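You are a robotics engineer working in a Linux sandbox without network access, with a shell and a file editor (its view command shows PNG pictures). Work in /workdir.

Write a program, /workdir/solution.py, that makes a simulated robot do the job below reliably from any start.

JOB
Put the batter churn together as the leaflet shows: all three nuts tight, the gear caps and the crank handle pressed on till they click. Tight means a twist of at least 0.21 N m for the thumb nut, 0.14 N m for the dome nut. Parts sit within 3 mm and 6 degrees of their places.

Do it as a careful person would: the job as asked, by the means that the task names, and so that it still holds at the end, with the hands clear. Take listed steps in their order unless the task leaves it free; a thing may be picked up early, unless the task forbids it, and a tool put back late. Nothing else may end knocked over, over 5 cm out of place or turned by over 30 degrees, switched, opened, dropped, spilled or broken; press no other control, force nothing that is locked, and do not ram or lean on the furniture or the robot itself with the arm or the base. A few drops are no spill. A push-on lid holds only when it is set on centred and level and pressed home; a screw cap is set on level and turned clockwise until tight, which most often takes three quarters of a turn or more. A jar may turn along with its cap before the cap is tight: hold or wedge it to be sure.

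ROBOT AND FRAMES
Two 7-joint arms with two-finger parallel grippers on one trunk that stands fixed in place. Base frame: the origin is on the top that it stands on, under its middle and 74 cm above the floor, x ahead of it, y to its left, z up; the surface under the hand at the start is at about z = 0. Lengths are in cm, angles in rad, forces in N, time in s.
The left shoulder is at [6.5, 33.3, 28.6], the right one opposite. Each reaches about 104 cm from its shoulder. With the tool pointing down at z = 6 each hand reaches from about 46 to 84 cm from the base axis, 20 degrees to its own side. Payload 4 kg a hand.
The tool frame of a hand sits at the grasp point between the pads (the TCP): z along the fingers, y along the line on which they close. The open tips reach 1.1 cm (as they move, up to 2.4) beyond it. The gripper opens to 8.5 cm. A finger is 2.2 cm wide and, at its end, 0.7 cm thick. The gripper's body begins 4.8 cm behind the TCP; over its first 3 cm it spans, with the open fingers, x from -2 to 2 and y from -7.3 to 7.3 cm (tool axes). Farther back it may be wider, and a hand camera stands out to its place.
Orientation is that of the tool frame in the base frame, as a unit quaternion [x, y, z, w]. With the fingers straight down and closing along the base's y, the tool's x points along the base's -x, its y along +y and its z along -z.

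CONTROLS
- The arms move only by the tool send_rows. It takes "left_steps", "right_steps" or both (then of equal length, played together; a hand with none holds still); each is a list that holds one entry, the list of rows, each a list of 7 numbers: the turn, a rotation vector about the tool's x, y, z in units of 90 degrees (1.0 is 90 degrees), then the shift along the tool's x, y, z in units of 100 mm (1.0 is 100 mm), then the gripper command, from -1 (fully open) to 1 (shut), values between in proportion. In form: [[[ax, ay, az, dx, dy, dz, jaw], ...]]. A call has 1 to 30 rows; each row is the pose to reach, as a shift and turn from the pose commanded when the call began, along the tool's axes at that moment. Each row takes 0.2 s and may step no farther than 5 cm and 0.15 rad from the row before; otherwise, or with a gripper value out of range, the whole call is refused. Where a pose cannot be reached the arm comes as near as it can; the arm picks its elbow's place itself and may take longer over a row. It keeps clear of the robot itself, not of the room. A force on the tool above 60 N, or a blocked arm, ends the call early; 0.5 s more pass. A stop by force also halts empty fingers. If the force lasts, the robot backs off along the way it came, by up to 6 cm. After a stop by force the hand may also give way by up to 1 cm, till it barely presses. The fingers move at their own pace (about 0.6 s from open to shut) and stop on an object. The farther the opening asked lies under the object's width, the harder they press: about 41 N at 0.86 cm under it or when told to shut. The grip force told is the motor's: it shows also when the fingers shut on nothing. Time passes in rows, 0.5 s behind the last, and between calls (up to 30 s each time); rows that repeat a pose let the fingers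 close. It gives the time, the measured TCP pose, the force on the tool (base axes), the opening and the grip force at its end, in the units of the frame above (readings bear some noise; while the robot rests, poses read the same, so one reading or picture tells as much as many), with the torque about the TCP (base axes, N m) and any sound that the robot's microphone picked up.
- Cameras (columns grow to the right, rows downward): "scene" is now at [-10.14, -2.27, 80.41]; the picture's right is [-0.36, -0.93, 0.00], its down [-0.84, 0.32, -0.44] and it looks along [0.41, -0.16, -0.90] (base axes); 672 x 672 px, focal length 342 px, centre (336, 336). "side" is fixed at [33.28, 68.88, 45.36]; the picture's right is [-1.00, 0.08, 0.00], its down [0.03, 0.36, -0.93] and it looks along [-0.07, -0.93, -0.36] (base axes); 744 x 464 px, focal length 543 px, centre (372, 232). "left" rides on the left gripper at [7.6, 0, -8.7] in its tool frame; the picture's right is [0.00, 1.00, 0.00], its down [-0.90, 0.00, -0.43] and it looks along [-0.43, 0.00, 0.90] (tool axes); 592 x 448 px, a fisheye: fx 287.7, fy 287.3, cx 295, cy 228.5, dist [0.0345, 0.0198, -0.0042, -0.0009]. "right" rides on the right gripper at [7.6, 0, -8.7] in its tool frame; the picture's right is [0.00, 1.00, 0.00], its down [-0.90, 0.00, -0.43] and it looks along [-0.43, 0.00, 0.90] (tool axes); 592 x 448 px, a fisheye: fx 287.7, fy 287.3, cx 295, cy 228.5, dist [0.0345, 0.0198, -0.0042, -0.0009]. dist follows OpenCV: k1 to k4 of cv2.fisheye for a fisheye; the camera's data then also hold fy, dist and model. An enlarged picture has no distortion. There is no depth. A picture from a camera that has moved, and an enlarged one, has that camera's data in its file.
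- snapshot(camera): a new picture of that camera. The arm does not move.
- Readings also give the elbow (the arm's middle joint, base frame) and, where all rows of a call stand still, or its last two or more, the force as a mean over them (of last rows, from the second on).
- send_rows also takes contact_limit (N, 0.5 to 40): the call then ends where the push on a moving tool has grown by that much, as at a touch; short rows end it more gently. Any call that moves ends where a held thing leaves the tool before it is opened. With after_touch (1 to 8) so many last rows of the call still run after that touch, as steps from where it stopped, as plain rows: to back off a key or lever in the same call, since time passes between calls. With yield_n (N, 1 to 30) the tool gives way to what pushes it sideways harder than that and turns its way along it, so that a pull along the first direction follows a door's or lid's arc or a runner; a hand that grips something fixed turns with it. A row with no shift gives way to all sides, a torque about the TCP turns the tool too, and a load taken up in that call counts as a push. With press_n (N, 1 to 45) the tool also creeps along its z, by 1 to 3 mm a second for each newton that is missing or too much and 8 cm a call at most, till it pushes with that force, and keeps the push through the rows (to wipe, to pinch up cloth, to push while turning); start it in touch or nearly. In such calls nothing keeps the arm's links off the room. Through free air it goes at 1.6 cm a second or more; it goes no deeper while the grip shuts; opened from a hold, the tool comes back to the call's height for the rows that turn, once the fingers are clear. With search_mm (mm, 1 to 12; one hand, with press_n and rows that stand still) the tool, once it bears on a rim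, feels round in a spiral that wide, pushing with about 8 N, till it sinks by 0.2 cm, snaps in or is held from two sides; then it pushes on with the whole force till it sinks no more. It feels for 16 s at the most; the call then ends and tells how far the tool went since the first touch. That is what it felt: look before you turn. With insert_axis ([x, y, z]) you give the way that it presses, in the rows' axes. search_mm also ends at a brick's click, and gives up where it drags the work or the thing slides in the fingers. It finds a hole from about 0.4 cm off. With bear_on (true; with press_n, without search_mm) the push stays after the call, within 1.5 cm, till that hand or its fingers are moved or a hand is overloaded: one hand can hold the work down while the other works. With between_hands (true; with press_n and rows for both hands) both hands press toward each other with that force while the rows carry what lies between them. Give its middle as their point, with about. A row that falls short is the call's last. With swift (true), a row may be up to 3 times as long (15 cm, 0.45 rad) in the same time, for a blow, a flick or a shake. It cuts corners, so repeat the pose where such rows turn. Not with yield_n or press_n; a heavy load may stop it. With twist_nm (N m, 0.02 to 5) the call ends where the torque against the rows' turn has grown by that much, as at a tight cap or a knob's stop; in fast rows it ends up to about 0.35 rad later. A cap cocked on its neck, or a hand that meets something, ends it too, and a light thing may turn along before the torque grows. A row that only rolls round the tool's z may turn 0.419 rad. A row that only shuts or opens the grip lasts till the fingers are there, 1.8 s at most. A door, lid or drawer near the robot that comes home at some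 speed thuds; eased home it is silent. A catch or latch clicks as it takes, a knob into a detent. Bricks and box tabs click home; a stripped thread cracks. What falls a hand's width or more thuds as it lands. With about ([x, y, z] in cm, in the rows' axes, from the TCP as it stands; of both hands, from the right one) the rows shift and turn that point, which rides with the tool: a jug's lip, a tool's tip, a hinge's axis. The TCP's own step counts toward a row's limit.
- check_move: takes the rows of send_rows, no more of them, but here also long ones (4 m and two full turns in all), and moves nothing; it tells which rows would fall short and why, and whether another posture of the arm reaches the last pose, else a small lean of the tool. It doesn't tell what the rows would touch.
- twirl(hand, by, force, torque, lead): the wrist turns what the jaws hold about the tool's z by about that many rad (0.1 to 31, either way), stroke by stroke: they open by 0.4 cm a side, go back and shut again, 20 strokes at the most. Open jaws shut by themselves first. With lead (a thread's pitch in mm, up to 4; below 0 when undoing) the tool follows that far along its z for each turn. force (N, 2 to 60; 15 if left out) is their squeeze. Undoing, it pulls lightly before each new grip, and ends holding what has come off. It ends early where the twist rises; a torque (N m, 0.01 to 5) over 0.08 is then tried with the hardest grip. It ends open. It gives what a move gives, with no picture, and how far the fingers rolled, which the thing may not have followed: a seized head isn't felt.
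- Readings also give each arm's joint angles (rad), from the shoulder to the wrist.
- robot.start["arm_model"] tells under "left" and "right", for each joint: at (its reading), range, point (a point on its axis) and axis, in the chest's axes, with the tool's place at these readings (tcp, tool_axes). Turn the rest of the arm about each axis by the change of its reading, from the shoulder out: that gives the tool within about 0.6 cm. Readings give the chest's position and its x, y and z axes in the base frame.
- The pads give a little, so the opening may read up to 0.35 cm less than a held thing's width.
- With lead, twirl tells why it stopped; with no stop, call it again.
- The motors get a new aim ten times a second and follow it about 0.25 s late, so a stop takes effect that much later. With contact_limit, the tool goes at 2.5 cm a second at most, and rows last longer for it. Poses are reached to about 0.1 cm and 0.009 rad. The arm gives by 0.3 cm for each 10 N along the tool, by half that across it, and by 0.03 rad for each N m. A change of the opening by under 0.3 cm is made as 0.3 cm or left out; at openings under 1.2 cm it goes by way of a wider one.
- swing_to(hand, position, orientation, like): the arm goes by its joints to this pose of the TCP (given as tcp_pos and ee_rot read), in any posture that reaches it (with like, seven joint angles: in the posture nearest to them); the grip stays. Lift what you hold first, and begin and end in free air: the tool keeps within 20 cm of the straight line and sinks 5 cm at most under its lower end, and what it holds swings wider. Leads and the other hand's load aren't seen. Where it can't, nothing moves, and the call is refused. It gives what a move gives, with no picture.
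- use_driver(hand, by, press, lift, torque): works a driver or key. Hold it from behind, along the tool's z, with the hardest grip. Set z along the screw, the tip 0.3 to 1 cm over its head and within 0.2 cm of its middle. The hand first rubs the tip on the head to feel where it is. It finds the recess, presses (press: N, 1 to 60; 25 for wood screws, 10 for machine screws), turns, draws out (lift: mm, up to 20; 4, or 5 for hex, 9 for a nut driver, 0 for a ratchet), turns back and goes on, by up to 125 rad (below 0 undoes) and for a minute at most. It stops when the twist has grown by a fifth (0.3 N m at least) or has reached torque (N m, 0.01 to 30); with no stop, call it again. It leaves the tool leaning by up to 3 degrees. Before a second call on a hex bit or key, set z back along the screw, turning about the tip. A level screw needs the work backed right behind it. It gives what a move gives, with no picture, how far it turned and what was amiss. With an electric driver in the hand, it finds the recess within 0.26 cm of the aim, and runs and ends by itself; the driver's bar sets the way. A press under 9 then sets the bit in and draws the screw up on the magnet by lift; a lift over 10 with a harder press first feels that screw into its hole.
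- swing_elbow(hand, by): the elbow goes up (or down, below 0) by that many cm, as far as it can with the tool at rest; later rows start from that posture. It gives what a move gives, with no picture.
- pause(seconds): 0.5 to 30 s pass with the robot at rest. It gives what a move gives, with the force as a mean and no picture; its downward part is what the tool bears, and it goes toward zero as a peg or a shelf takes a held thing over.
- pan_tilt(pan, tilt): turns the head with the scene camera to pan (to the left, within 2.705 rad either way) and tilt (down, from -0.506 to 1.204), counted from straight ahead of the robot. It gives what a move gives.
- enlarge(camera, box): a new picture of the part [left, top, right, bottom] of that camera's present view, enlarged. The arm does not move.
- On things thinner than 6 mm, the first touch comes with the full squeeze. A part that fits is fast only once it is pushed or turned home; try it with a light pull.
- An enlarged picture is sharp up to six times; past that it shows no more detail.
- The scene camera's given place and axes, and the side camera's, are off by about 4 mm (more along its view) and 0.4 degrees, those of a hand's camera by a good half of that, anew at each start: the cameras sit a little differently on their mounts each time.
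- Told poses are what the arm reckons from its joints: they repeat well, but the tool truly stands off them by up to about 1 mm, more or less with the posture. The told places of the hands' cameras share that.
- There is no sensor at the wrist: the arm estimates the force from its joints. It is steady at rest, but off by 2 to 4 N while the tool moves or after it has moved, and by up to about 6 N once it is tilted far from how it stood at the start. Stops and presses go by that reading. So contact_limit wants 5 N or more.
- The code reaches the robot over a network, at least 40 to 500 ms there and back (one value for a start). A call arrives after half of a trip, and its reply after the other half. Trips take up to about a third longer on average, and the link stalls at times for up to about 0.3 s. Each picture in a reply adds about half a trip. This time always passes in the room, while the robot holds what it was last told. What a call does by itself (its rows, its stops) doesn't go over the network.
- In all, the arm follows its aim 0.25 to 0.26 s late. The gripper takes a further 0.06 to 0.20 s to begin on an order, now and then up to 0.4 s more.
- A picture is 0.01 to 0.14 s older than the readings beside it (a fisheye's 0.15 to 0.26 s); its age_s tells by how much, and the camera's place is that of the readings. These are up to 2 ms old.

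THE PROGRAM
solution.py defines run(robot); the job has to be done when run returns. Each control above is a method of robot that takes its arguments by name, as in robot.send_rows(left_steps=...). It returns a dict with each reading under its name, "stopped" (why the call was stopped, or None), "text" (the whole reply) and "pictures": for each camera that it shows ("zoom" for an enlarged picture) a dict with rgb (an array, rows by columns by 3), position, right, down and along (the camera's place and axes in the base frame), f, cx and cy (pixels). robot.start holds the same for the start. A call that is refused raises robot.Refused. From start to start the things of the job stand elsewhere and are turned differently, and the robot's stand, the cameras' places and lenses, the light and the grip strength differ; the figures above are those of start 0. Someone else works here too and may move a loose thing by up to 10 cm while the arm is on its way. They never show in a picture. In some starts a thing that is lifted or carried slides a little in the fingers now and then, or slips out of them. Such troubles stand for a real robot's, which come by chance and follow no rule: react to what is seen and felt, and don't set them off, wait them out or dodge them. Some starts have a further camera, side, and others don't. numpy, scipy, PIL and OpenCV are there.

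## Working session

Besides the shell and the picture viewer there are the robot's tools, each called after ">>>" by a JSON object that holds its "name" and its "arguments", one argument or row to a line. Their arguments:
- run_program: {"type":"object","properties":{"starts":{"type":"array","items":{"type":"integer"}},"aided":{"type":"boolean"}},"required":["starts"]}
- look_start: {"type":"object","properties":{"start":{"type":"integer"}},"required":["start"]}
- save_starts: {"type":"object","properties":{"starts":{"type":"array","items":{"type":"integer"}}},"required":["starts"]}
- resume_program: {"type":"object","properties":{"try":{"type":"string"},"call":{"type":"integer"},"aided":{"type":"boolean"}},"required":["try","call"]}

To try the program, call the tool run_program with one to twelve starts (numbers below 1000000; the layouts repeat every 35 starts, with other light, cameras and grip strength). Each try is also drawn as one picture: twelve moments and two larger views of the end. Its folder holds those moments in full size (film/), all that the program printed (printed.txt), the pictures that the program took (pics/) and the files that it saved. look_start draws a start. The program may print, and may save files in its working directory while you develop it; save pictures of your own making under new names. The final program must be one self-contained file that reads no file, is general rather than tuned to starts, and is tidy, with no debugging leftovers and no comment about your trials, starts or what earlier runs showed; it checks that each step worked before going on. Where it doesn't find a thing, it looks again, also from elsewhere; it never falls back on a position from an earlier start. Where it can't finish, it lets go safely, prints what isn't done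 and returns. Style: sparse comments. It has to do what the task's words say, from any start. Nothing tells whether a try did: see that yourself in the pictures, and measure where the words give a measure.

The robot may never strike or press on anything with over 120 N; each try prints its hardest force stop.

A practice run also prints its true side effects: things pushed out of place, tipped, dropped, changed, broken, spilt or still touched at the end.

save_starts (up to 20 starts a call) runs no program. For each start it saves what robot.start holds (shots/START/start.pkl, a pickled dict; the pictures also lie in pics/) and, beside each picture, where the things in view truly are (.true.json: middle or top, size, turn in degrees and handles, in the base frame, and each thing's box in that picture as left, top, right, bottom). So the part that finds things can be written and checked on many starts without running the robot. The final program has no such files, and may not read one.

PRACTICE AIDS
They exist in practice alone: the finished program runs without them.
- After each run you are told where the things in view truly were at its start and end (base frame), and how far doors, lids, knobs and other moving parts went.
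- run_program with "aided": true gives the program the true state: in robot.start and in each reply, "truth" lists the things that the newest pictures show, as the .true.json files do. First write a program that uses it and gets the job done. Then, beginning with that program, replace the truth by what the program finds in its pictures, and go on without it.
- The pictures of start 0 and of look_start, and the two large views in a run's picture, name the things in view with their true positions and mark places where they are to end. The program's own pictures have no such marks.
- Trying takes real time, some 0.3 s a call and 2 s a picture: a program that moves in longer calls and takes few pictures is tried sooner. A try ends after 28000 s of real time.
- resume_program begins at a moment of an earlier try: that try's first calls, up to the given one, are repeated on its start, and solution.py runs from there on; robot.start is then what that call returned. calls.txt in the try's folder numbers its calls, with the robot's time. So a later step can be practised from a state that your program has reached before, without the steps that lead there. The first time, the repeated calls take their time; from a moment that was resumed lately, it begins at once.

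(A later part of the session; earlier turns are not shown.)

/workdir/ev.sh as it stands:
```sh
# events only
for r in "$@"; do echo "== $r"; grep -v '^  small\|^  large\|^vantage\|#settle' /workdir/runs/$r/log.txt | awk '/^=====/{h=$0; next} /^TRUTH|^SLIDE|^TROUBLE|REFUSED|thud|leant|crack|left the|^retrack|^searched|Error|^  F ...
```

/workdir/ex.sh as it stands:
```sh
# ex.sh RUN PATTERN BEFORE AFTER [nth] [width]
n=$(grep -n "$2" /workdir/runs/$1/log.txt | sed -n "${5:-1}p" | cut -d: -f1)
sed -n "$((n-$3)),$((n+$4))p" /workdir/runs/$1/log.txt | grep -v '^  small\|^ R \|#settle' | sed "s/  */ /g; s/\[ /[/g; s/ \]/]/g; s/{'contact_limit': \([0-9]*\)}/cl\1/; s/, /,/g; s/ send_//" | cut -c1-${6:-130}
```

```bash
cd /workdir; W=150 sh ev.sh 030_start157 | tail -75; 
```

```text
== 030_start157
TRUTH-MISS bridge [21.1 47.1 3.6] 0.76 err [-0.29 0.91 -0.8] tilt 21/20 yaw 77/-103.0
===== bowl left 0.41 lean 0.12 [41.85 36.76 3.74]
TRUTH 95 steel mixing bowl [41.8, 36.5, 3.8] -92.0 0 -> [41.7, 36.3, 3.8] -95.0 0
===== bridge left 1.54 lean 0.4 [21.11 47.11 3.6]
TROUBLE the bridge has moved
===== at thumb nut left 0.0
===== at thumb nut right 0.0
===== wiper right 1.27 lean 0.0 [43.86 -28.05 5.27]
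searched 0.07 [-0.39 -1.06]
===== stage beater right 0.61 w 3.8 lean 0.0 lay 1.52 [46.97 0.26 1.44] [60.99 -24.99 2.9]
TRUTH 374 wire beater [63.0, -27.1, 1.8] -135.0 88 -> [62.8, -27.3, 1.8] -135.0 88
===== beater left 3.79 lean 0.65 [62.91 -27.27 1.63]
TRUTH 394 wire beater [62.8, -27.3, 1.8] -135.0 88 -> [62.9, -27.2, 1.8] -133.0 88
===== large gear left 0.74 lean 0.15 [28.02 -22.93 2.68]
SLIDE 581 large gear [-0.31 0.01 3.73] -> [-3.58 1.74 14.87] at [34. -12.2 1.7] -40.0 108
 #581 t1551 l swing [35.84, -13.13, 16.95] F [1.5, 1.7, 1.0] w 0.0 19.8 STOP stopped (left hand): the held thing left the tool; the commanded pose is 
TROUBLE the large gear has slipped out of the fingers
===== stage large gear left 10.86 w 2.5 lean 0.95 lay 0.0 [34.01 -12.14 1.63] [36. -15. 1.]
TROUBLE the large gear is not rightly in the fingers
TRUTH 602 large gear [34.0, -12.2, 1.7] -40.0 108 -> [36.6, -10.5, 3.8] -40.0 108
TRUTH 603 large gear [36.6, -10.5, 3.8] -40.0 108 -> [36.6, -10.3, 15.9] -40.0 108
TRUTH 604 large gear [36.6, -10.3, 15.9] -40.0 108 -> [32.9, -0.9, 26.0] 16.0 64
TRUTH 605 bowl wiper [32.5, 3.3, 8.9] -83.0 1 -> [32.5, 3.3, 8.9] -86.0 0
TRUTH 605 large gear [32.9, -0.9, 26.0] 16.0 64 -> [31.1, 1.1, 13.6] 70.0 129
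 #605 t1628 l send_ 1r j-1.00 [32.76, -0.71, 27.97] F [-2.1, -0.5, -1.1] w 8.53 0.0 heard: thud
TRUTH-MISS large gear [-4.5 36.7 1.9] 0.42 err [-35.56 35.61 -11.68] tilt 90/129 yaw 105/70.0
===== stage large gear left 3.73 w 2.5 lean 0.8 lay 0.0 [-4.46 36.71 1.92] [45. 27. 1.]
TROUBLE the large gear is not where it was
TROUBLE no large gear is to be seen
TROUBLE no large gear is to be seen
TRUTH-MISS large gear [27.5 -5. 1.8] 0.4 err [-3.58 -6.14 -11.79] tilt 108/129 yaw -180/70.0
===== stage large gear left 5.13 w 2.5 lean 0.6 lay 1.88 [27.52 -5.04 1.81] [18.05 -2.14 3.43]
TRUTH 797 bowl wiper [32.5, 3.3, 8.9] -86.0 0 -> [32.6, 3.4, 8.9] -83.0 0
TRUTH 797 large gear [31.1, 1.1, 13.6] 70.0 129 -> [31.1, 0.7, 13.5] 105.0 134
TROUBLE the large gear is not where it was
TRUTH 800 large gear [31.1, 0.7, 13.5] 105.0 134 -> [9.3, -4.1, 2.3] -22.0 117
 #800 t2327 l swing [28.19, -1.6, 21.62] F [-0.6, 2.7, 0.3] w 4.18 0.0 heard: thud
TRUTH 801 large gear [9.3, -4.1, 2.3] -22.0 117 -> [3.2, -7.1, 1.6] 31.0 110
TROUBLE the large gear seems to lie where no hand can take it
TROUBLE the large gear seems to lie where no hand can take it
TROUBLE the large gear seems to lie where no hand can take it
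TROUBLE the large gear seems to lie where no hand can take it
TRUTH-MISS large gear [-4.6 -22. 2.3] 0.46 err [-7.84 -14.88 0.68] tilt 38/110 yaw -6/31.0
===== stage large gear left 2.58 w 2.5 lean 0.0 lay 0.0 [-4.64 -21.98 2.28] [18. 6. 1.]
TROUBLE the large gear is not where it was
TRUTH-MISS large gear [-5.9 39.6 2.1] 0.53 err [-9.08 46.69 0.47] tilt 90/110 yaw -155/31.0
===== stage large gear left 4.39 w 1.48 lean 0.82 lay 0.0 [-5.88 39.59 2.07] [48. 42. 1.]
TROUBLE the large gear is not where it was
real 4887 cpu 872 calls 949 pics 371
```

```bash
cd /workdir; W=140 sh ev.sh 030_start148 030_start65 030_start69 030_start142
```

```text
== 030_start148
===== at thumb nut right 0.0
TRUTH 215 thumb nut [28.3, 25.0, 12.4] 121.0 0 -> [28.2, 25.0, 12.2] 130.0 0
TROUBLE the thumb nut is not tight on its seat
===== at thumb nut right 0.63
TRUTH 230 thumb nut [28.2, 25.0, 12.2] 133.0 0 -> [28.2, 25.1, 12.0] -77.0 0
===== thumb nut left 1.0 lean 0.15 [22.7 -21.75 0.91]
TRUTH 242 thumb nut [22.6, -22.0, 1.0] -90.0 0 -> [27.3, -13.8, 1.0] -86.0 0
TROUBLE the thumb nut is not where it was
===== at thumb nut left 0.07
===== wiper right 1.24 lean 0.0 [42.13 -23.98 5.16]
TRUTH 363 bowl wiper [26.2, 8.2, 8.9] -97.0 2 -> [26.2, 8.1, 8.9] -97.0 0
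===== beater left 4.43 lean 0.65 [41.37 -39.24 1.18]
TROUBLE there is no free way for the arm
TROUBLE there is no free way for the arm
===== stage beater right 0.86 w 3.8 lean 0.0 lay 1.52 [55.02 -19.68 1.11] [57.99 -24.99 2.9]
SLIDE 418 wire beater [3.04 -0.01 1.62] -> [2.85 -0.24 1.53] at [60.1 -26.8 5.3] -137.0 88
TRUTH 421 wire beater [60.1, -26.8, 1.8] -137.0 88 -> [60.3, -26.9, 1.6] -140.0 84
===== crank arm left 1.07 lean 0.15 [28.56 -25.31 1.71]
TRUTH 678 crank arm [26.7, 11.8, 16.8] -97.0 0 -> [26.7, 11.7, 16.6] -97.0 6
===== at dome nut right 0.0
TROUBLE the dome nut is not tight on its seat
===== at dome nut left 0.1
TRUTH 741 crank arm [26.7, 11.7, 16.6] -97.0 6 -> [26.7, 11.7, 16.7] -98.0 4
===== crank handle left 0.76 lean 0.3 [22.52 -27.49 2.17]
TRUTH 772 crank arm [26.7, 11.7, 16.7] -98.0 4 -> [26.8, 11.7, 16.6] -96.0 6
TRUTH 774 crank arm [26.8, 11.7, 16.6] -96.0 6 -> [26.8, 11.7, 16.6] -96.0 4
TRUTH 774 crank handle [26.5, 8.3, 17.9] -69.0 6 -> [26.4, 8.4, 18.1] -69.0 4
===== at crank handle left 0.0
real 4396 cpu 468 calls 786 pics 238
== 030_start65
TRUTH-MISS beater [59.5 11.9 4.1] 0.43 err [15.1 -1.11 2.28] tilt 75/88 yaw 167/-17.0
===== bowl left 0.41 lean 0.12 [40.49 34.99 3.56]
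TRUTH 135 steel mixing bowl [40.5, 35.0, 3.8] -96.0 0 -> [40.4, 34.8, 3.8] -97.0 0
TRUTH 154 steel mixing bowl [24.8, 9.6, 5.5] -153.0 2 -> [24.8, 9.6, 5.2] -153.0 0
===== at thumb nut right 0.0
TRUTH 246 thumb nut [22.1, 20.0, 12.8] -158.0 0 -> [22.1, 20.1, 12.4] 13.0 0
===== at thumb nut right 0.0
===== beater left 3.82 lean 0.25 [46.21 -42.88 1.2]
TRUTH 381 crank handle [21.2, -34.2, 2.2] -94.0 0 -> [22.1, -35.0, 2.2] -94.0 0
TRUTH 381 large gear [30.4, -23.7, 2.7] -94.0 0 -> [31.2, -24.5, 2.7] -94.0 0
TRUTH 381 small gear [23.0, -11.6, 1.3] -94.0 0 -> [23.8, -12.5, 1.3] -94.0 0
TRUTH 381 small gear [22.5, -17.2, 1.3] -94.0 0 -> [23.4, -18.0, 1.3] -94.0 0
TRUTH 381 gear cap [28.3, -12.0, 1.1] -94.0 0 -> [29.1, -12.9, 1.1] -94.0 0
TRUTH 381 gear cap [27.9, -17.0, 1.1] -94.0 0 -> [28.7, -17.8, 1.1] -94.0 0
TRUTH 381 crank arm [27.4, -32.4, 1.7] -94.0 0 -> [28.3, -33.3, 1.7] -94.0 0
TRUTH 382 wire beater [46.4, -42.9, 1.6] -138.0 84 -> [46.5, -42.9, 1.8] -134.0 88
===== beater left 4.74 lean 0.5 [59.5 11.89 4.08]
TROUBLE the beater has something in the way of the fingers
===== small gear left 1.99 lean 0.0 [22.67 -17.02 1.29]
TROUBLE the small gear has moved
===== gear cap left 3.0 lean 0.15 [27.96 -16.89 1.02]
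TROUBLE the gear cap has moved
===== gear cap left 3.23 lean 0.15 [28.68 -17.86 1.01]
SLIDE 566 gear cap [-0.12 0.02 2.09] -> [-0.17 -0.03 1.75] at [24. 12.9 14.6] -141.0 0
===== gear cap left 2.97 lean 0.15 [28.36 -11.95 1.01]
SLIDE 600 gear cap [-0.18 -0.01 2.12] -> [-0.17 -0.05 1.7] at [25.8 6.3 14.6] -116.0 0
===== large gear right 0.33 lean 0.0 [30.42 -23.63 2.53]
TROUBLE the large gear has moved
===== crank arm right 2.25 lean 0.4 [27.42 -32.23 1.51]
TROUBLE the crank arm has moved
===== crank arm right 2.66 lean 0.4 [28.3 -33.29 1.59]
TRUTH 691 crank arm [25.5, 7.1, 16.7] -75.0 0 -> [25.6, 7.0, 16.6] -75.0 6
===== at dome nut left 0.0
TRUTH 740 crank arm [25.6, 7.0, 16.6] -75.0 6 -> [25.6, 7.0, 16.7] -76.0 4
===== crank handle left 0.75 lean 0.3 [21.31 -33.83 2.16]
TROUBLE the crank handle has moved
===== crank handle left 1.43 lean 0.45 [22.1 -35. 2.14]
TRUTH 785 crank arm [25.6, 7.0, 16.7] -76.0 4 -> [25.6, 7.0, 16.6] -76.0 6
TRUTH 787 crank handle [26.4, 3.7, 17.9] -80.0 7 -> [26.4, 3.8, 18.1] -80.0 4
TRUTH 787 crank arm [25.6, 7.0, 16.6] -76.0 6 -> [25.6, 7.0, 16.7] -76.0 4
===== at crank handle right 0.0
real 4106 cpu 388 calls 800 pics 261
== 030_start69
===== bridge right 1.29 lean 0.2 [17.45 32.37 5.26]
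TRUTH 150 churn bridge [19.0, -0.2, 13.9] 97.0 2 -> [18.9, -0.2, 13.9] 97.0 0
===== at thumb nut left 0.0
===== at thumb nut left 0.0
===== stage beater right 0.71 w 3.8 lean 0.0 lay 1.52 [35.21 -14.61 1.92] [51.99 -33.99 2.9]
TRUTH 369 wire beater [54.0, -36.0, 1.8] -135.0 88 -> [53.8, -36.2, 1.8] -135.0 88
===== beater left 4.11 lean 0.65 [53.83 -36.14 1.66]
SLIDE 410 wire beater [3.22 -0.03 5.71] -> [4.15 -0.03 4.82] at [18.7 -4.6 10.3] -175.0 15
TRUTH 410 bowl wiper [19.7, -6.4, 8.9] 97.0 1 -> [19.7, -6.6, 8.9] 98.0 3
searched 1.51 [-7.87 2.7]
SLIDE 411 wire beater [4.15 -0.03 4.82] -> [3.44 -0.08 5.48] at [18.7 -3.6 24.8] -177.0 3
TRUTH 411 bowl wiper [19.7, -6.6, 8.9] 98.0 3 -> [19.7, -6.5, 8.9] 97.0 0
TRUTH 417 bowl wiper [19.7, -6.5, 8.9] 97.0 0 -> [19.6, -6.4, 9.0] 97.0 4
TRUTH 420 bowl wiper [19.6, -6.4, 9.0] 97.0 4 -> [19.7, -6.5, 8.9] 97.0 0
===== crank arm left 1.92 lean 0.45 [23.46 -40.72 1.69]
TRUTH 631 crank arm [19.2, -2.8, 16.8] -83.0 0 -> [19.1, -2.9, 16.6] -83.0 6
===== dome nut left 0.3 lean 0.0 [27.45 -22.7 1.32]
TROUBLE the dome nut is not where it was
===== at dome nut left 0.05
TRUTH 697 crank arm [19.1, -2.9, 16.6] -83.0 6 -> [19.1, -2.9, 16.7] -85.0 4
===== crank handle left 1.56 lean 0.45 [17.29 -43.53 1.82]
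TRUTH 731 crank arm [19.1, -2.9, 16.7] -85.0 4 -> [19.2, -2.8, 16.6] -84.0 5
searched 0.03 [1.83 2.04]
TRUTH 733 crank handle [19.6, -6.0, 17.9] -63.0 3 -> [19.6, -6.1, 18.1] -63.0 4
===== at crank handle left 0.0
real 3933 cpu 342 calls 746 pics 220
== 030_start142
===== bowl left 0.41 lean 0.12 [41.68 36.64 3.74]
TRUTH 88 steel mixing bowl [41.5, 36.9, 3.8] -99.0 0 -> [41.6, 36.7, 3.8] -99.0 0
===== at thumb nut right 0.0
===== at thumb nut right 0.0
===== stage beater right 2.25 w 3.8 lean 0.35 lay 1.52 [52.38 -16.69 1.27] [60.99 -24.99 2.9]
TRUTH 371 wire beater [63.1, -27.0, 1.8] -134.0 88 -> [63.4, -26.8, 1.6] -131.0 85
===== crank arm left 1.19 lean 0.0 [28.28 -21.97 1.57]
TRUTH 619 crank arm [32.0, 15.0, 16.7] 12.0 0 -> [32.1, 15.0, 16.6] 12.0 6
===== dome nut left 0.63 lean 0.0 [34.14 -4.65 1.27]
searched 0.14 [0.54 0.19]
===== at dome nut left 0.0
TRUTH 665 crank arm [32.1, 15.0, 16.6] 12.0 6 -> [32.1, 15.0, 16.7] 10.0 4
===== crank handle left 0.37 lean 0.15 [22.12 -23.49 2.18]
TRUTH 697 crank arm [32.1, 15.0, 16.7] 10.0 4 -> [32.2, 14.9, 16.6] 9.0 6
TRUTH 698 crank arm [32.2, 14.9, 16.6] 9.0 6 -> [32.1, 15.0, 16.7] 10.0 4
TRUTH 698 crank handle [35.5, 15.5, 17.9] -66.0 6 -> [35.4, 15.5, 18.1] -65.0 4
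===== at crank handle right 0.0
TRUTH 715 crank handle [35.4, 15.5, 18.1] -65.0 4 -> [35.4, 15.7, 18.1] -65.0 4
TRUTH 717 crank arm [32.1, 15.0, 16.7] 10.0 4 -> [32.1, 15.1, 16.6] 12.0 4
TRUTH 718 crank handle [35.4, 15.7, 18.1] -65.0 4 -> [35.3, 15.9, 18.1] -64.0 4
===== at crank handle right 0.06
TROUBLE the crank handle is not where it was
===== at crank handle right 0.15
real 3821 cpu 319 calls 742 pics 219
```

```bash
cd /workdir; sh ex.sh 030_start157 "TROUBLE the large gear has slipped" 8 75 1 170 | grep -v "^  small\|settle"
```

```text
 #575 t1541 l 1r j0.25 [27.91,-22.78,7.92] F [-1.7,1.4,0.9] w 3.28 0.0 
 #576 t1543 l 4r j0.25 cl9 [27.9,-23.01,6.4] F [-1.2,0.9,1.2] w 3.28 0.2 
 #577 t1544 l 1r j1.00 [27.9,-23.01,6.43] F [-0.8,1.0,1.6] w 1.48 23.7 
grip 1.48
 #578 t1546 l 9r j1.00 cl20 [27.94,-23.04,10.93] F [0.3,1.0,-2.6] w 1.48 24.0 
held 185 71/58 74/64 74/64 30/25 1 [0.23 0.45 -0.01 -0.08 -0.03 -0.01] grip [-0.673,-0.019,6.027,-3.129,-0.001,-0.237]
SLIDE 581 large gear [-0.31 0.01 3.73] -> [-3.58 1.74 14.87] at [34. -12.2 1.7] -40.0 108
 #581 t1551 l swing [35.84,-13.13,16.95] F [1.5,1.7,1.0] w 0.0 19.8 STOP stopped (left hand): the held thing left the tool; the commanded pose is now the measured one 
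TROUBLE the large gear has slipped out of the fingers
LEFT 582 large gear [34.0,-12.2,1.7] -40.0 108
 #582 t1558 l swing [46.99,37.1,28.51] F [-1.4,-0.6,0.4] w 0.0 19.5 
 #583 t1561 l swing [15.09,56.31,35.01] F [1.3,-0.4,-1.6] w 0.0 19.2 
 #584 t1564 r swing [32.8,-24.73,28.03] F [-0.4,1.4,-0.5] w 3.35 0.0 
 #585 t1565 r 1r j-1.00 [32.79,-24.71,28.03] F [-0.4,1.3,-0.2] w 8.5 0.0 
 large tray [24.6 -24.1] 0.64 116
vantage 1 right [32.79 -24.72 28.02] lacking []
 FOUND large gear [34. -12.1 1.6] 0.62 err [0.01 0.06 -0.07] tilt 107/108 yaw -165/-40.0
===== stage large gear left 10.86 w 2.5 lean 0.95 lay 0.0 [34.01 -12.14 1.63] [36. -15. 1.]
 #590 t1586 r swing [30.7,-36.77,35.05] F [-1.4,0.5,-0.3] w 8.5 0.1 
 #591 t1588 l 1r j0.01 [15.07,56.31,35.01] F [1.2,0.0,-2.2] w 4.25 0.0 
 #592 t1592 l swing [46.21,32.19,26.61] F [0.5,2.9,0.1] w 4.25 0.0 
 #593 t1596 l swing [33.78,-13.55,13.03] F [0.4,1.5,-0.1] w 4.25 0.0 
far large gear 189 0.65 170 [-0.02 -0.05 -0.16 -0. 0.02 -0.07]
 #596 t1602 l 4r j0.01 [37.24,-10.13,4.57] F [-2.2,1.6,-0.5] w 4.25 0.0 
near 190 0.68 310 0.68 [32.11 -13.43 2.39] tilt 1.874
 #599 t1609 l 1r j0.01 [37.17,-10.08,4.52] F [-1.5,0.0,-1.8] w 4.25 0.0 
 #600 t1611 l 7r j0.01 cl9 [35.27,-11.36,2.96] F [0.9,1.2,-0.9] w 4.25 0.0 
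 #601 t1612 l 1r j1.00 [35.22,-11.36,3.0] F [-1.4,0.5,-2.1] w 4.03 23.5 
grip 4.03
TROUBLE the large gear is not rightly in the fingers
TRUTH 602 large gear [34.0,-12.2,1.7] -40.0 108 -> [36.6,-10.5,3.8] -40.0 108
 #602 t1614 l 5r j1.00 [37.83,-9.6,5.13] F [-0.4,2.6,-2.3] w 4.03 23.3 
TRUTH 603 large gear [36.6,-10.5,3.8] -40.0 108 -> [36.6,-10.3,15.9] -40.0 108
 #603 t1619 l swing [37.85,-9.44,17.2] F [-0.9,0.4,-2.4] w 4.03 23.1 
TRUTH 604 large gear [36.6,-10.3,15.9] -40.0 108 -> [32.9,-0.9,26.0] 16.0 64
 #604 t1627 l swing [32.76,-0.72,27.96] F [-2.1,-0.6,-1.4] w 4.03 24.0 
TRUTH 605 bowl wiper [32.5,3.3,8.9] -83.0 1 -> [32.5,3.3,8.9] -86.0 0
TRUTH 605 large gear [32.9,-0.9,26.0] 16.0 64 -> [31.1,1.1,13.6] 70.0 129
 #605 t1628 l 1r j-1.00 [32.76,-0.71,27.97] F [-2.1,-0.5,-1.1] w 8.53 0.0 heard: thud
 large tray [24.6 -24.1] 0.78 127
vantage 1 left [32.76 -0.72 27.96] lacking ['large gear']
 #613 t1650 l swing [39.87,38.15,31.87] F [-1.2,-0.4,-0.1] w 8.53 0.1 
 #614 t1654 l swing [15.05,56.3,34.98] F [-0.8,3.5,-1.6] w 8.53 0.1 
 #615 t1656 r swing [32.8,-24.77,27.95] F [0.1,0.4,1.0] w 8.5 0.0 
vantage 2 right [32.81 -24.8 27.98] lacking ['large gear']
 #618 t1672 r swing [34.88,-13.25,27.98] F [-0.3,-1.3,-0.1] w 8.5 0.2 
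vantage 3 right [34.9 -13.25 28.] lacking ['large gear']
 #621 t1688 r swing [41.53,-8.76,28.02] F [0.0,1.2,-0.4] w 8.5 0.0 
vantage 4 right [41.53 -8.76 28.01] lacking ['large gear']
 #626 t1703 r swing [30.74,-36.77,35.0] F [-0.2,0.4,-0.5] w 8.5 0.1 
 #627 t1711 l swing [23.43,54.9,28.01] F [0.0,-0.3,-0.5] w 8.53 0.0 
vantage 5 left [23.43 54.9 28.02] lacking ['large gear']
 #633 t1730 l swing [15.08,56.29,34.98] F [1.7,-0.7,-0.7] w 8.53 0.0 
 #634 t1735 r swing [47.1,-20.28,27.96] F [-0.8,-0.2,-0.9] w 8.5 0.1 
vantage 6 right [47.09 -20.29 27.98] lacking ['large gear']
 #641 t1756 r swing [30.8,-36.72,34.96] F [-1.2,0.0,-0.6] w 8.5 0.1 
 #642 t1761 l swing [39.47,43.33,28.0] F [-1.3,1.1,0.0] w 8.53 0.0 
vantage 7 left [39.47 43.35 28.02] lacking []
TRUTH-MISS large gear [-4.5 36.7 1.9] 0.42 err [-35.56 35.61 -11.68] tilt 90/129 yaw 105/70.0
===== stage large gear left 3.73 w 2.5 lean 0.8 lay 0.0 [-4.46 36.71 1.92] [45. 27. 1.]
 #646 t1773 l 1r j0.01 [39.47,43.35,28.01] F [-1.4,1.1,-0.2] w 4.21 0.1 
 #647 t1776 l swing [9.07,57.14,17.57] F [1.5,2.5,1.5] w 4.21 0.1 
 #648 t1780 l swing [-5.64,36.6,14.11] F [-0.9,3.2,-0.4] w 4.21 0.0 
far large gear 213 0.06 140 [0.07 0.04 -0.38 -0.07 0.03 0.]
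TROUBLE the large gear is not where it was
```

```bash
cd /workdir; sh ex.sh 030_start148 "TROUBLE the thumb nut is not tight" 12 3 1 330; sh ex.sh 030_start148 "TROUBLE the dome nut is not tight" 9 3 1 330
```

```text
 #209 t396 r 4r j-0.05 [28.39,24.86,16.33] F [-1.1,-0.5,-0.9] w 4.51 0.0 
near 94 0.63 150 0.85 [28.35 24.94 12.13] tilt 0.001
 #212 t399 r 1r j-0.05 [28.34,24.99,16.49] F [-0.8,-0.6,-1.1] w 4.51 0.0 
 #213 t400 r 4r j-0.05 cl9 [28.36,24.95,14.84] F [-0.3,-0.8,0.4] w 4.51 0.0 
TRUTH 214 thumb nut [28.3,25.0,12.8] -59.0 0 -> [28.3,25.0,12.4] 121.0 0
 #214 t462 r twirl {'by': 31,'force': 15,'torque': 0.3,'lead': 1.5} [28.36,24.93,14.79] F [0.0,-0.6,1.0] w 4.2 0.0 ('J',[1.422,0.902,0.511,1.03,-0.401,1.299,-2.904],'T',[-0.03,-0.01,0.05]) fingers rolled: 15.708 | strokes: 6
TRUTH 215 thumb nut [28.3,25.0,12.4] 121.0 0 -> [28.2,25.0,12.2] 130.0 0
 #215 t532 r twirl {'by': 31,'force': 15,'torque': 0.3,'lead': 1.5} [28.37,24.97,14.65] F [-0.9,-0.5,1.1] w 4.16 0.1 ('J',[1.386,0.902,0.436,1.014,-0.347,1.3,-2.765],'T',[-0.01,-0.21,0.04]) fingers rolled: 12.392 | strokes: 5
TRUTH 216 thumb nut [28.2,25.0,12.2] 130.0 0 -> [28.2,25.0,12.2] 133.0 0
 #216 t548 r twirl {'by': 31,'force': 15,'torque': 0.3,'lead': 1.5} [28.34,25.14,15.22] F [-1.6,-1.1,0.3] w 0.0 23.4 ('J',[1.1,0.897,-0.26,0.984,0.222,1.29,0.052],'T',[0.08,-0.38,-0.05]) STOP the grip shut on nothing fingers rolled: 0.0 | strokes: 0
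 #217 t550 r 5r j-0.05 [28.31,25.12,18.79] F [-1.0,0.6,-1.2] w 4.49 0.1 
tightened False 33.1 0.85 [-0.58 0.01 1.59]
TROUBLE the thumb nut is not tight on its seat
===== at thumb nut right 0.63
 #220 t553 r 1r j-0.05 [28.3,25.09,18.75] F [-1.0,0.7,-1.3] w 4.49 0.0 
 #221 t555 r swing [28.27,18.05,21.21] F [-0.6,-0.8,-0.8] w 4.49 0.1 
far dome nut 222 0.89 64 [0.12 -0.06 0.03 0. 0. -0.02]
 #718 t1873 r 4r j0.01 [27.14,14.23,22.12] F [0.0,-1.4,1.6] w 4.2 0.0 
near 223 0.81 156 0.88 [27.06 14.22 17.3] tilt 0.001
 #721 t1875 r 1r j0.01 [27.03,14.2,22.14] F [0.3,-1.3,1.4] w 4.2 0.1 
 #722 t1876 r 5r j0.01 cl9 [27.05,14.21,20.11] F [-0.7,-0.5,1.6] w 4.2 0.1 
 #723 t1940 r twirl {'by': 31,'force': 15,'torque': 0.2,'lead': 1.5} [27.11,14.29,20.19] F [-0.7,-0.6,1.7] w 3.67 0.0 ('J',[1.611,0.661,0.801,1.44,-0.482,1.232,-3.061],'T',[0.03,-0.07,0.07]) fingers rolled: 16.057 | strokes: 6
 #724 t1984 r twirl {'by': 31,'force': 15,'torque': 0.2,'lead': 1.5} [27.06,14.2,21.19] F [-0.9,-1.7,1.5] w 0.0 25.4 ('J',[1.133,0.564,-0.031,1.401,0.023,1.171,-0.332],'T',[0.25,-0.15,0.07]) STOP the grip shut on nothing fingers rolled: 6.283 | strokes: 3
 #725 t1986 r 5r j0.01 [27.06,14.16,24.72] F [1.0,-1.9,0.7] w 4.25 0.0 
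tightened False 22.3 0.93 [-0.09 0.45 3.09]
TROUBLE the dome nut is not tight on its seat
===== at dome nut left 0.1
 #728 t1990 r swing [38.41,-17.4,29.95] F [-0.1,0.2,1.9] w 4.2 0.0 
 #729 t1992 r swing [30.95,-33.01,34.98] F [0.0,-0.5,0.1] w 4.2 0.1 
```

```bash
cd /workdir; grep -n "beater\|vantage" runs/030_start65/log.txt | head -40 | cut -c1-130; sh ex.sh 030_start65 "TRUTH 381 crank handle" 14 12 1 150 | grep -v "^TRUTH";  sh ex.sh 030_start65 "TROUBLE the beater has some" 12 3 1 150
```

```text
33:  small beater [44.1 10.7] 0.25 228 0.9 0.2
34:  small beater [ 44.1 -40.3] 0.36 319 1.19 0.32
35:  small beater [44.1 35. ] 0.12 356 0.09 0.09
36:  small beater [54.  12.2] 0.19 235 0.88 0.17
37:  small beater [54.3  2. ] 0.18 377 0.08 0.13
38:  small beater [60.3  2.3] 0.27 357 0.92 0.13
39:  small beater [ 54.  -10.6] 0.16 364 0.08 0.1
40:  small beater [59.4 13.4] 0.43 179 1.32 0.21
41:  small beater [ 45.3 -43.3] 0.46 358 1.34 0.31
42:vantage 1 left [32.76 -0.7  27.99] lacking ['wiper', 'dome nut', 'beater', 'leaflet']
52:  small beater [44.1 11.6] 0.36 363 1.3 0.31
53:  small beater [ 43.8 -40.9] 0.12 346 0.91 0.08
54:  small beater [ 18.6 -35.8] 0.17 340 0.91 0.13
55:  small beater [ -6.  -30.1] 0.17 360 1.33 0.09
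56:  small beater [ 34.5 -10.6] 0.12 385 0.72 0.09
57:  small beater [ 24.  -32.5] 0.13 156 0.87 0.08
58:  small beater [ 52.5 -10.3] 0.18 285 0.19 0.14
59:  small beater [52.5 23. ] 0.13 341 1.51 0.04
60:  small beater [ 22.2 -18.1] 0.23 257 0.1 0.13
61:vantage 2 right [ 32.75 -24.75  28.05] lacking ['beater']
65:  small beater [74.4 63.8] 0.14 101 0.91 0.02
66:  small beater [44.1 32.6] 0.14 165 1.23 0.02
67:  small beater [-5.1 35.6] 0.14 425 1.58 0.01
68:  small beater [36.6 32.3] 0.09 122 0.85 0.0
69:  small beater [24.6 70.4] 0.12 104 0.73 0.04
70:  small beater [43.5 39.2] 0.17 285 0.12 0.07
71:  small beater [51.3 70.1] 0.21 165 1.02 0.04
72:  small beater [35.7 37.7] 0.14 122 0.22 0.08
73:  small beater [ 6.  70.1] 0.15 403 1.03 0.01
74:vantage 3 left [34.91 52.75 28.03] lacking ['beater']
77:  small beater [ 44.4 -41.5] 0.39 395 1.2 0.24
78:  small beater [ -5.4 -27.1] 0.19 427 1.57 0.1
79:  small beater [-4.5 -4.6] 0.11 441 0.76 0.08
80:  small beater [ 74.4 -15.7] 0.15 125 0.85 0.09
81:  small beater [ 49.5 -46. ] 0.22 311 0.87 0.08
82:  small beater [3.9 5.3] 0.26 381 0.86 0.18
83:  small beater [ 24.3 -32.8] 0.13 136 1.24 0.09
84:  small beater [ 30.9 -25.9] 0.23 259 0.07 0.16
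85:  small beater [ 18.6 -35.5] 0.24 252 0.77 0.19
86:vantage 4 right [ 34.   -33.03  27.96] lacking []
 #366 t1075 r 5r j0.47 [26.54,3.47,17.63] F [-0.1,1.0,-0.9] w 2.29 0.1 
confirm 155 0.94 0.94 74 [0.31 0.2 1.08 -0.03 -0.02 -0.] [26.46 3.5 11.51]
CHECKPOINT wiper2 call 368 real 1938
===== beater left 3.82 lean 0.25 [46.21 -42.88 1.2]
 #369 t1086 r swing [30.98,-33.02,34.96] F [-0.4,0.2,-0.6] w 2.29 0.2 
 #370 t1087 l 1r j0.44 [15.12,56.31,35.01] F [3.4,-0.7,0.6] w 2.41 0.1 
 #371 t1090 l swing [31.33,50.23,32.97] F [0.0,-0.9,0.3] w 2.41 0.1 
 #372 t1093 l swing [41.98,32.95,29.96] F [1.5,0.3,0.9] w 2.41 0.0 
 #373 t1097 l swing [56.73,-3.87,17.69] F [2.0,1.5,0.7] w 2.41 0.0 
 #374 t1100 l swing [43.89,-29.83,9.61] F [3.7,2.0,0.2] w 2.41 0.1 
far beater 156 0.65 400 [0.15 0. -0.16 0.04 0.16 -0.]
 #377 t1106 l 4r j0.44 [40.29,-36.99,4.03] F [3.7,1.2,0.8] w 2.41 0.0 
near 157 0.64 792 0.65 [44.34 -40.95 1.8] tilt 1.481
 #380 t1109 l 2r j0.44 [39.84,-37.08,3.23] F [2.0,1.2,-0.3] w 2.41 0.1 
 #381 t1111 l 6r j0.44 cl9 [41.52,-38.53,2.86] F [-0.2,2.9,4.6] w 2.41 0.0 
 #382 t1112 l 1r j1.00 [41.55,-38.53,2.82] F [0.4,4.4,5.5] w 0.7 25.0 
grip 0.7
 #383 t1114 l 9r j1.00 cl20 [41.53,-38.5,7.03] F [2.9,0.6,-1.6] w 0.7 24.7 
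held 158 46/21 56/36 51/39 23/9 1 [-1.35 0.06 -0.02 0.1 0.43 -0.03] grip [0.311,0.002,3.818,-2.081,-2.081,0.277]
confirm 163 0.87 0.87 48 [-0.23 -0.19 -0.35 0.11 -0.03 0.] [23.96 12.87 11.35]
CHECKPOINT beater1 call 407 real 2197
===== beater left 4.74 lean 0.5 [59.5 11.89 4.08]
 #408 t1190 l 1r j0.44 [24.43,11.13,18.21] F [2.1,-1.1,-0.6] w 2.41 0.0 
 #409 t1192 l swing [31.23,23.42,18.12] F [1.9,-1.4,0.8] w 2.41 0.1 
 #410 t1196 l swing [47.81,23.37,17.9] F [2.2,2.5,-1.3] w 2.41 0.1 
 #411 t1200 l swing [51.63,3.75,13.17] F [2.5,3.3,0.1] w 2.41 0.0 
far beater 164 0.58 84 [-0.04 -0. -0.63 0.01 -0.14 1.53]
 #414 t1206 l 4r j0.44 [52.27,10.94,7.58] F [2.8,-0.5,0.4] w 2.41 0.0 
near 165 0.46 147 0.3 [57.35 11.35 4.38] tilt 1.14
 #417 t1210 l 2r j0.44 [52.72,11.45,8.08] F [2.7,0.7,-0.3] w 2.41 0.0 
 #418 t1212 l 6r j0.44 cl9 [53.89,11.27,6.87] F [2.1,-0.2,-0.3] w 2.41 0.0 STOP row 6 (left hand): touch 
TROUBLE the beater has something in the way of the fingers
 #419 t1214 l 4r j0.44 [52.03,11.55,8.81] F [3.5,2.3,-0.6] w 2.41 0.1 
 #420 t1220 l swing [55.84,19.62,23.86] F [2.2,2.0,-1.3] w 2.41 0.0 
 #421 t1224 l swing [43.29,23.33,27.4] F [2.2,1.8,-1.3] w 2.41 0.1 
```

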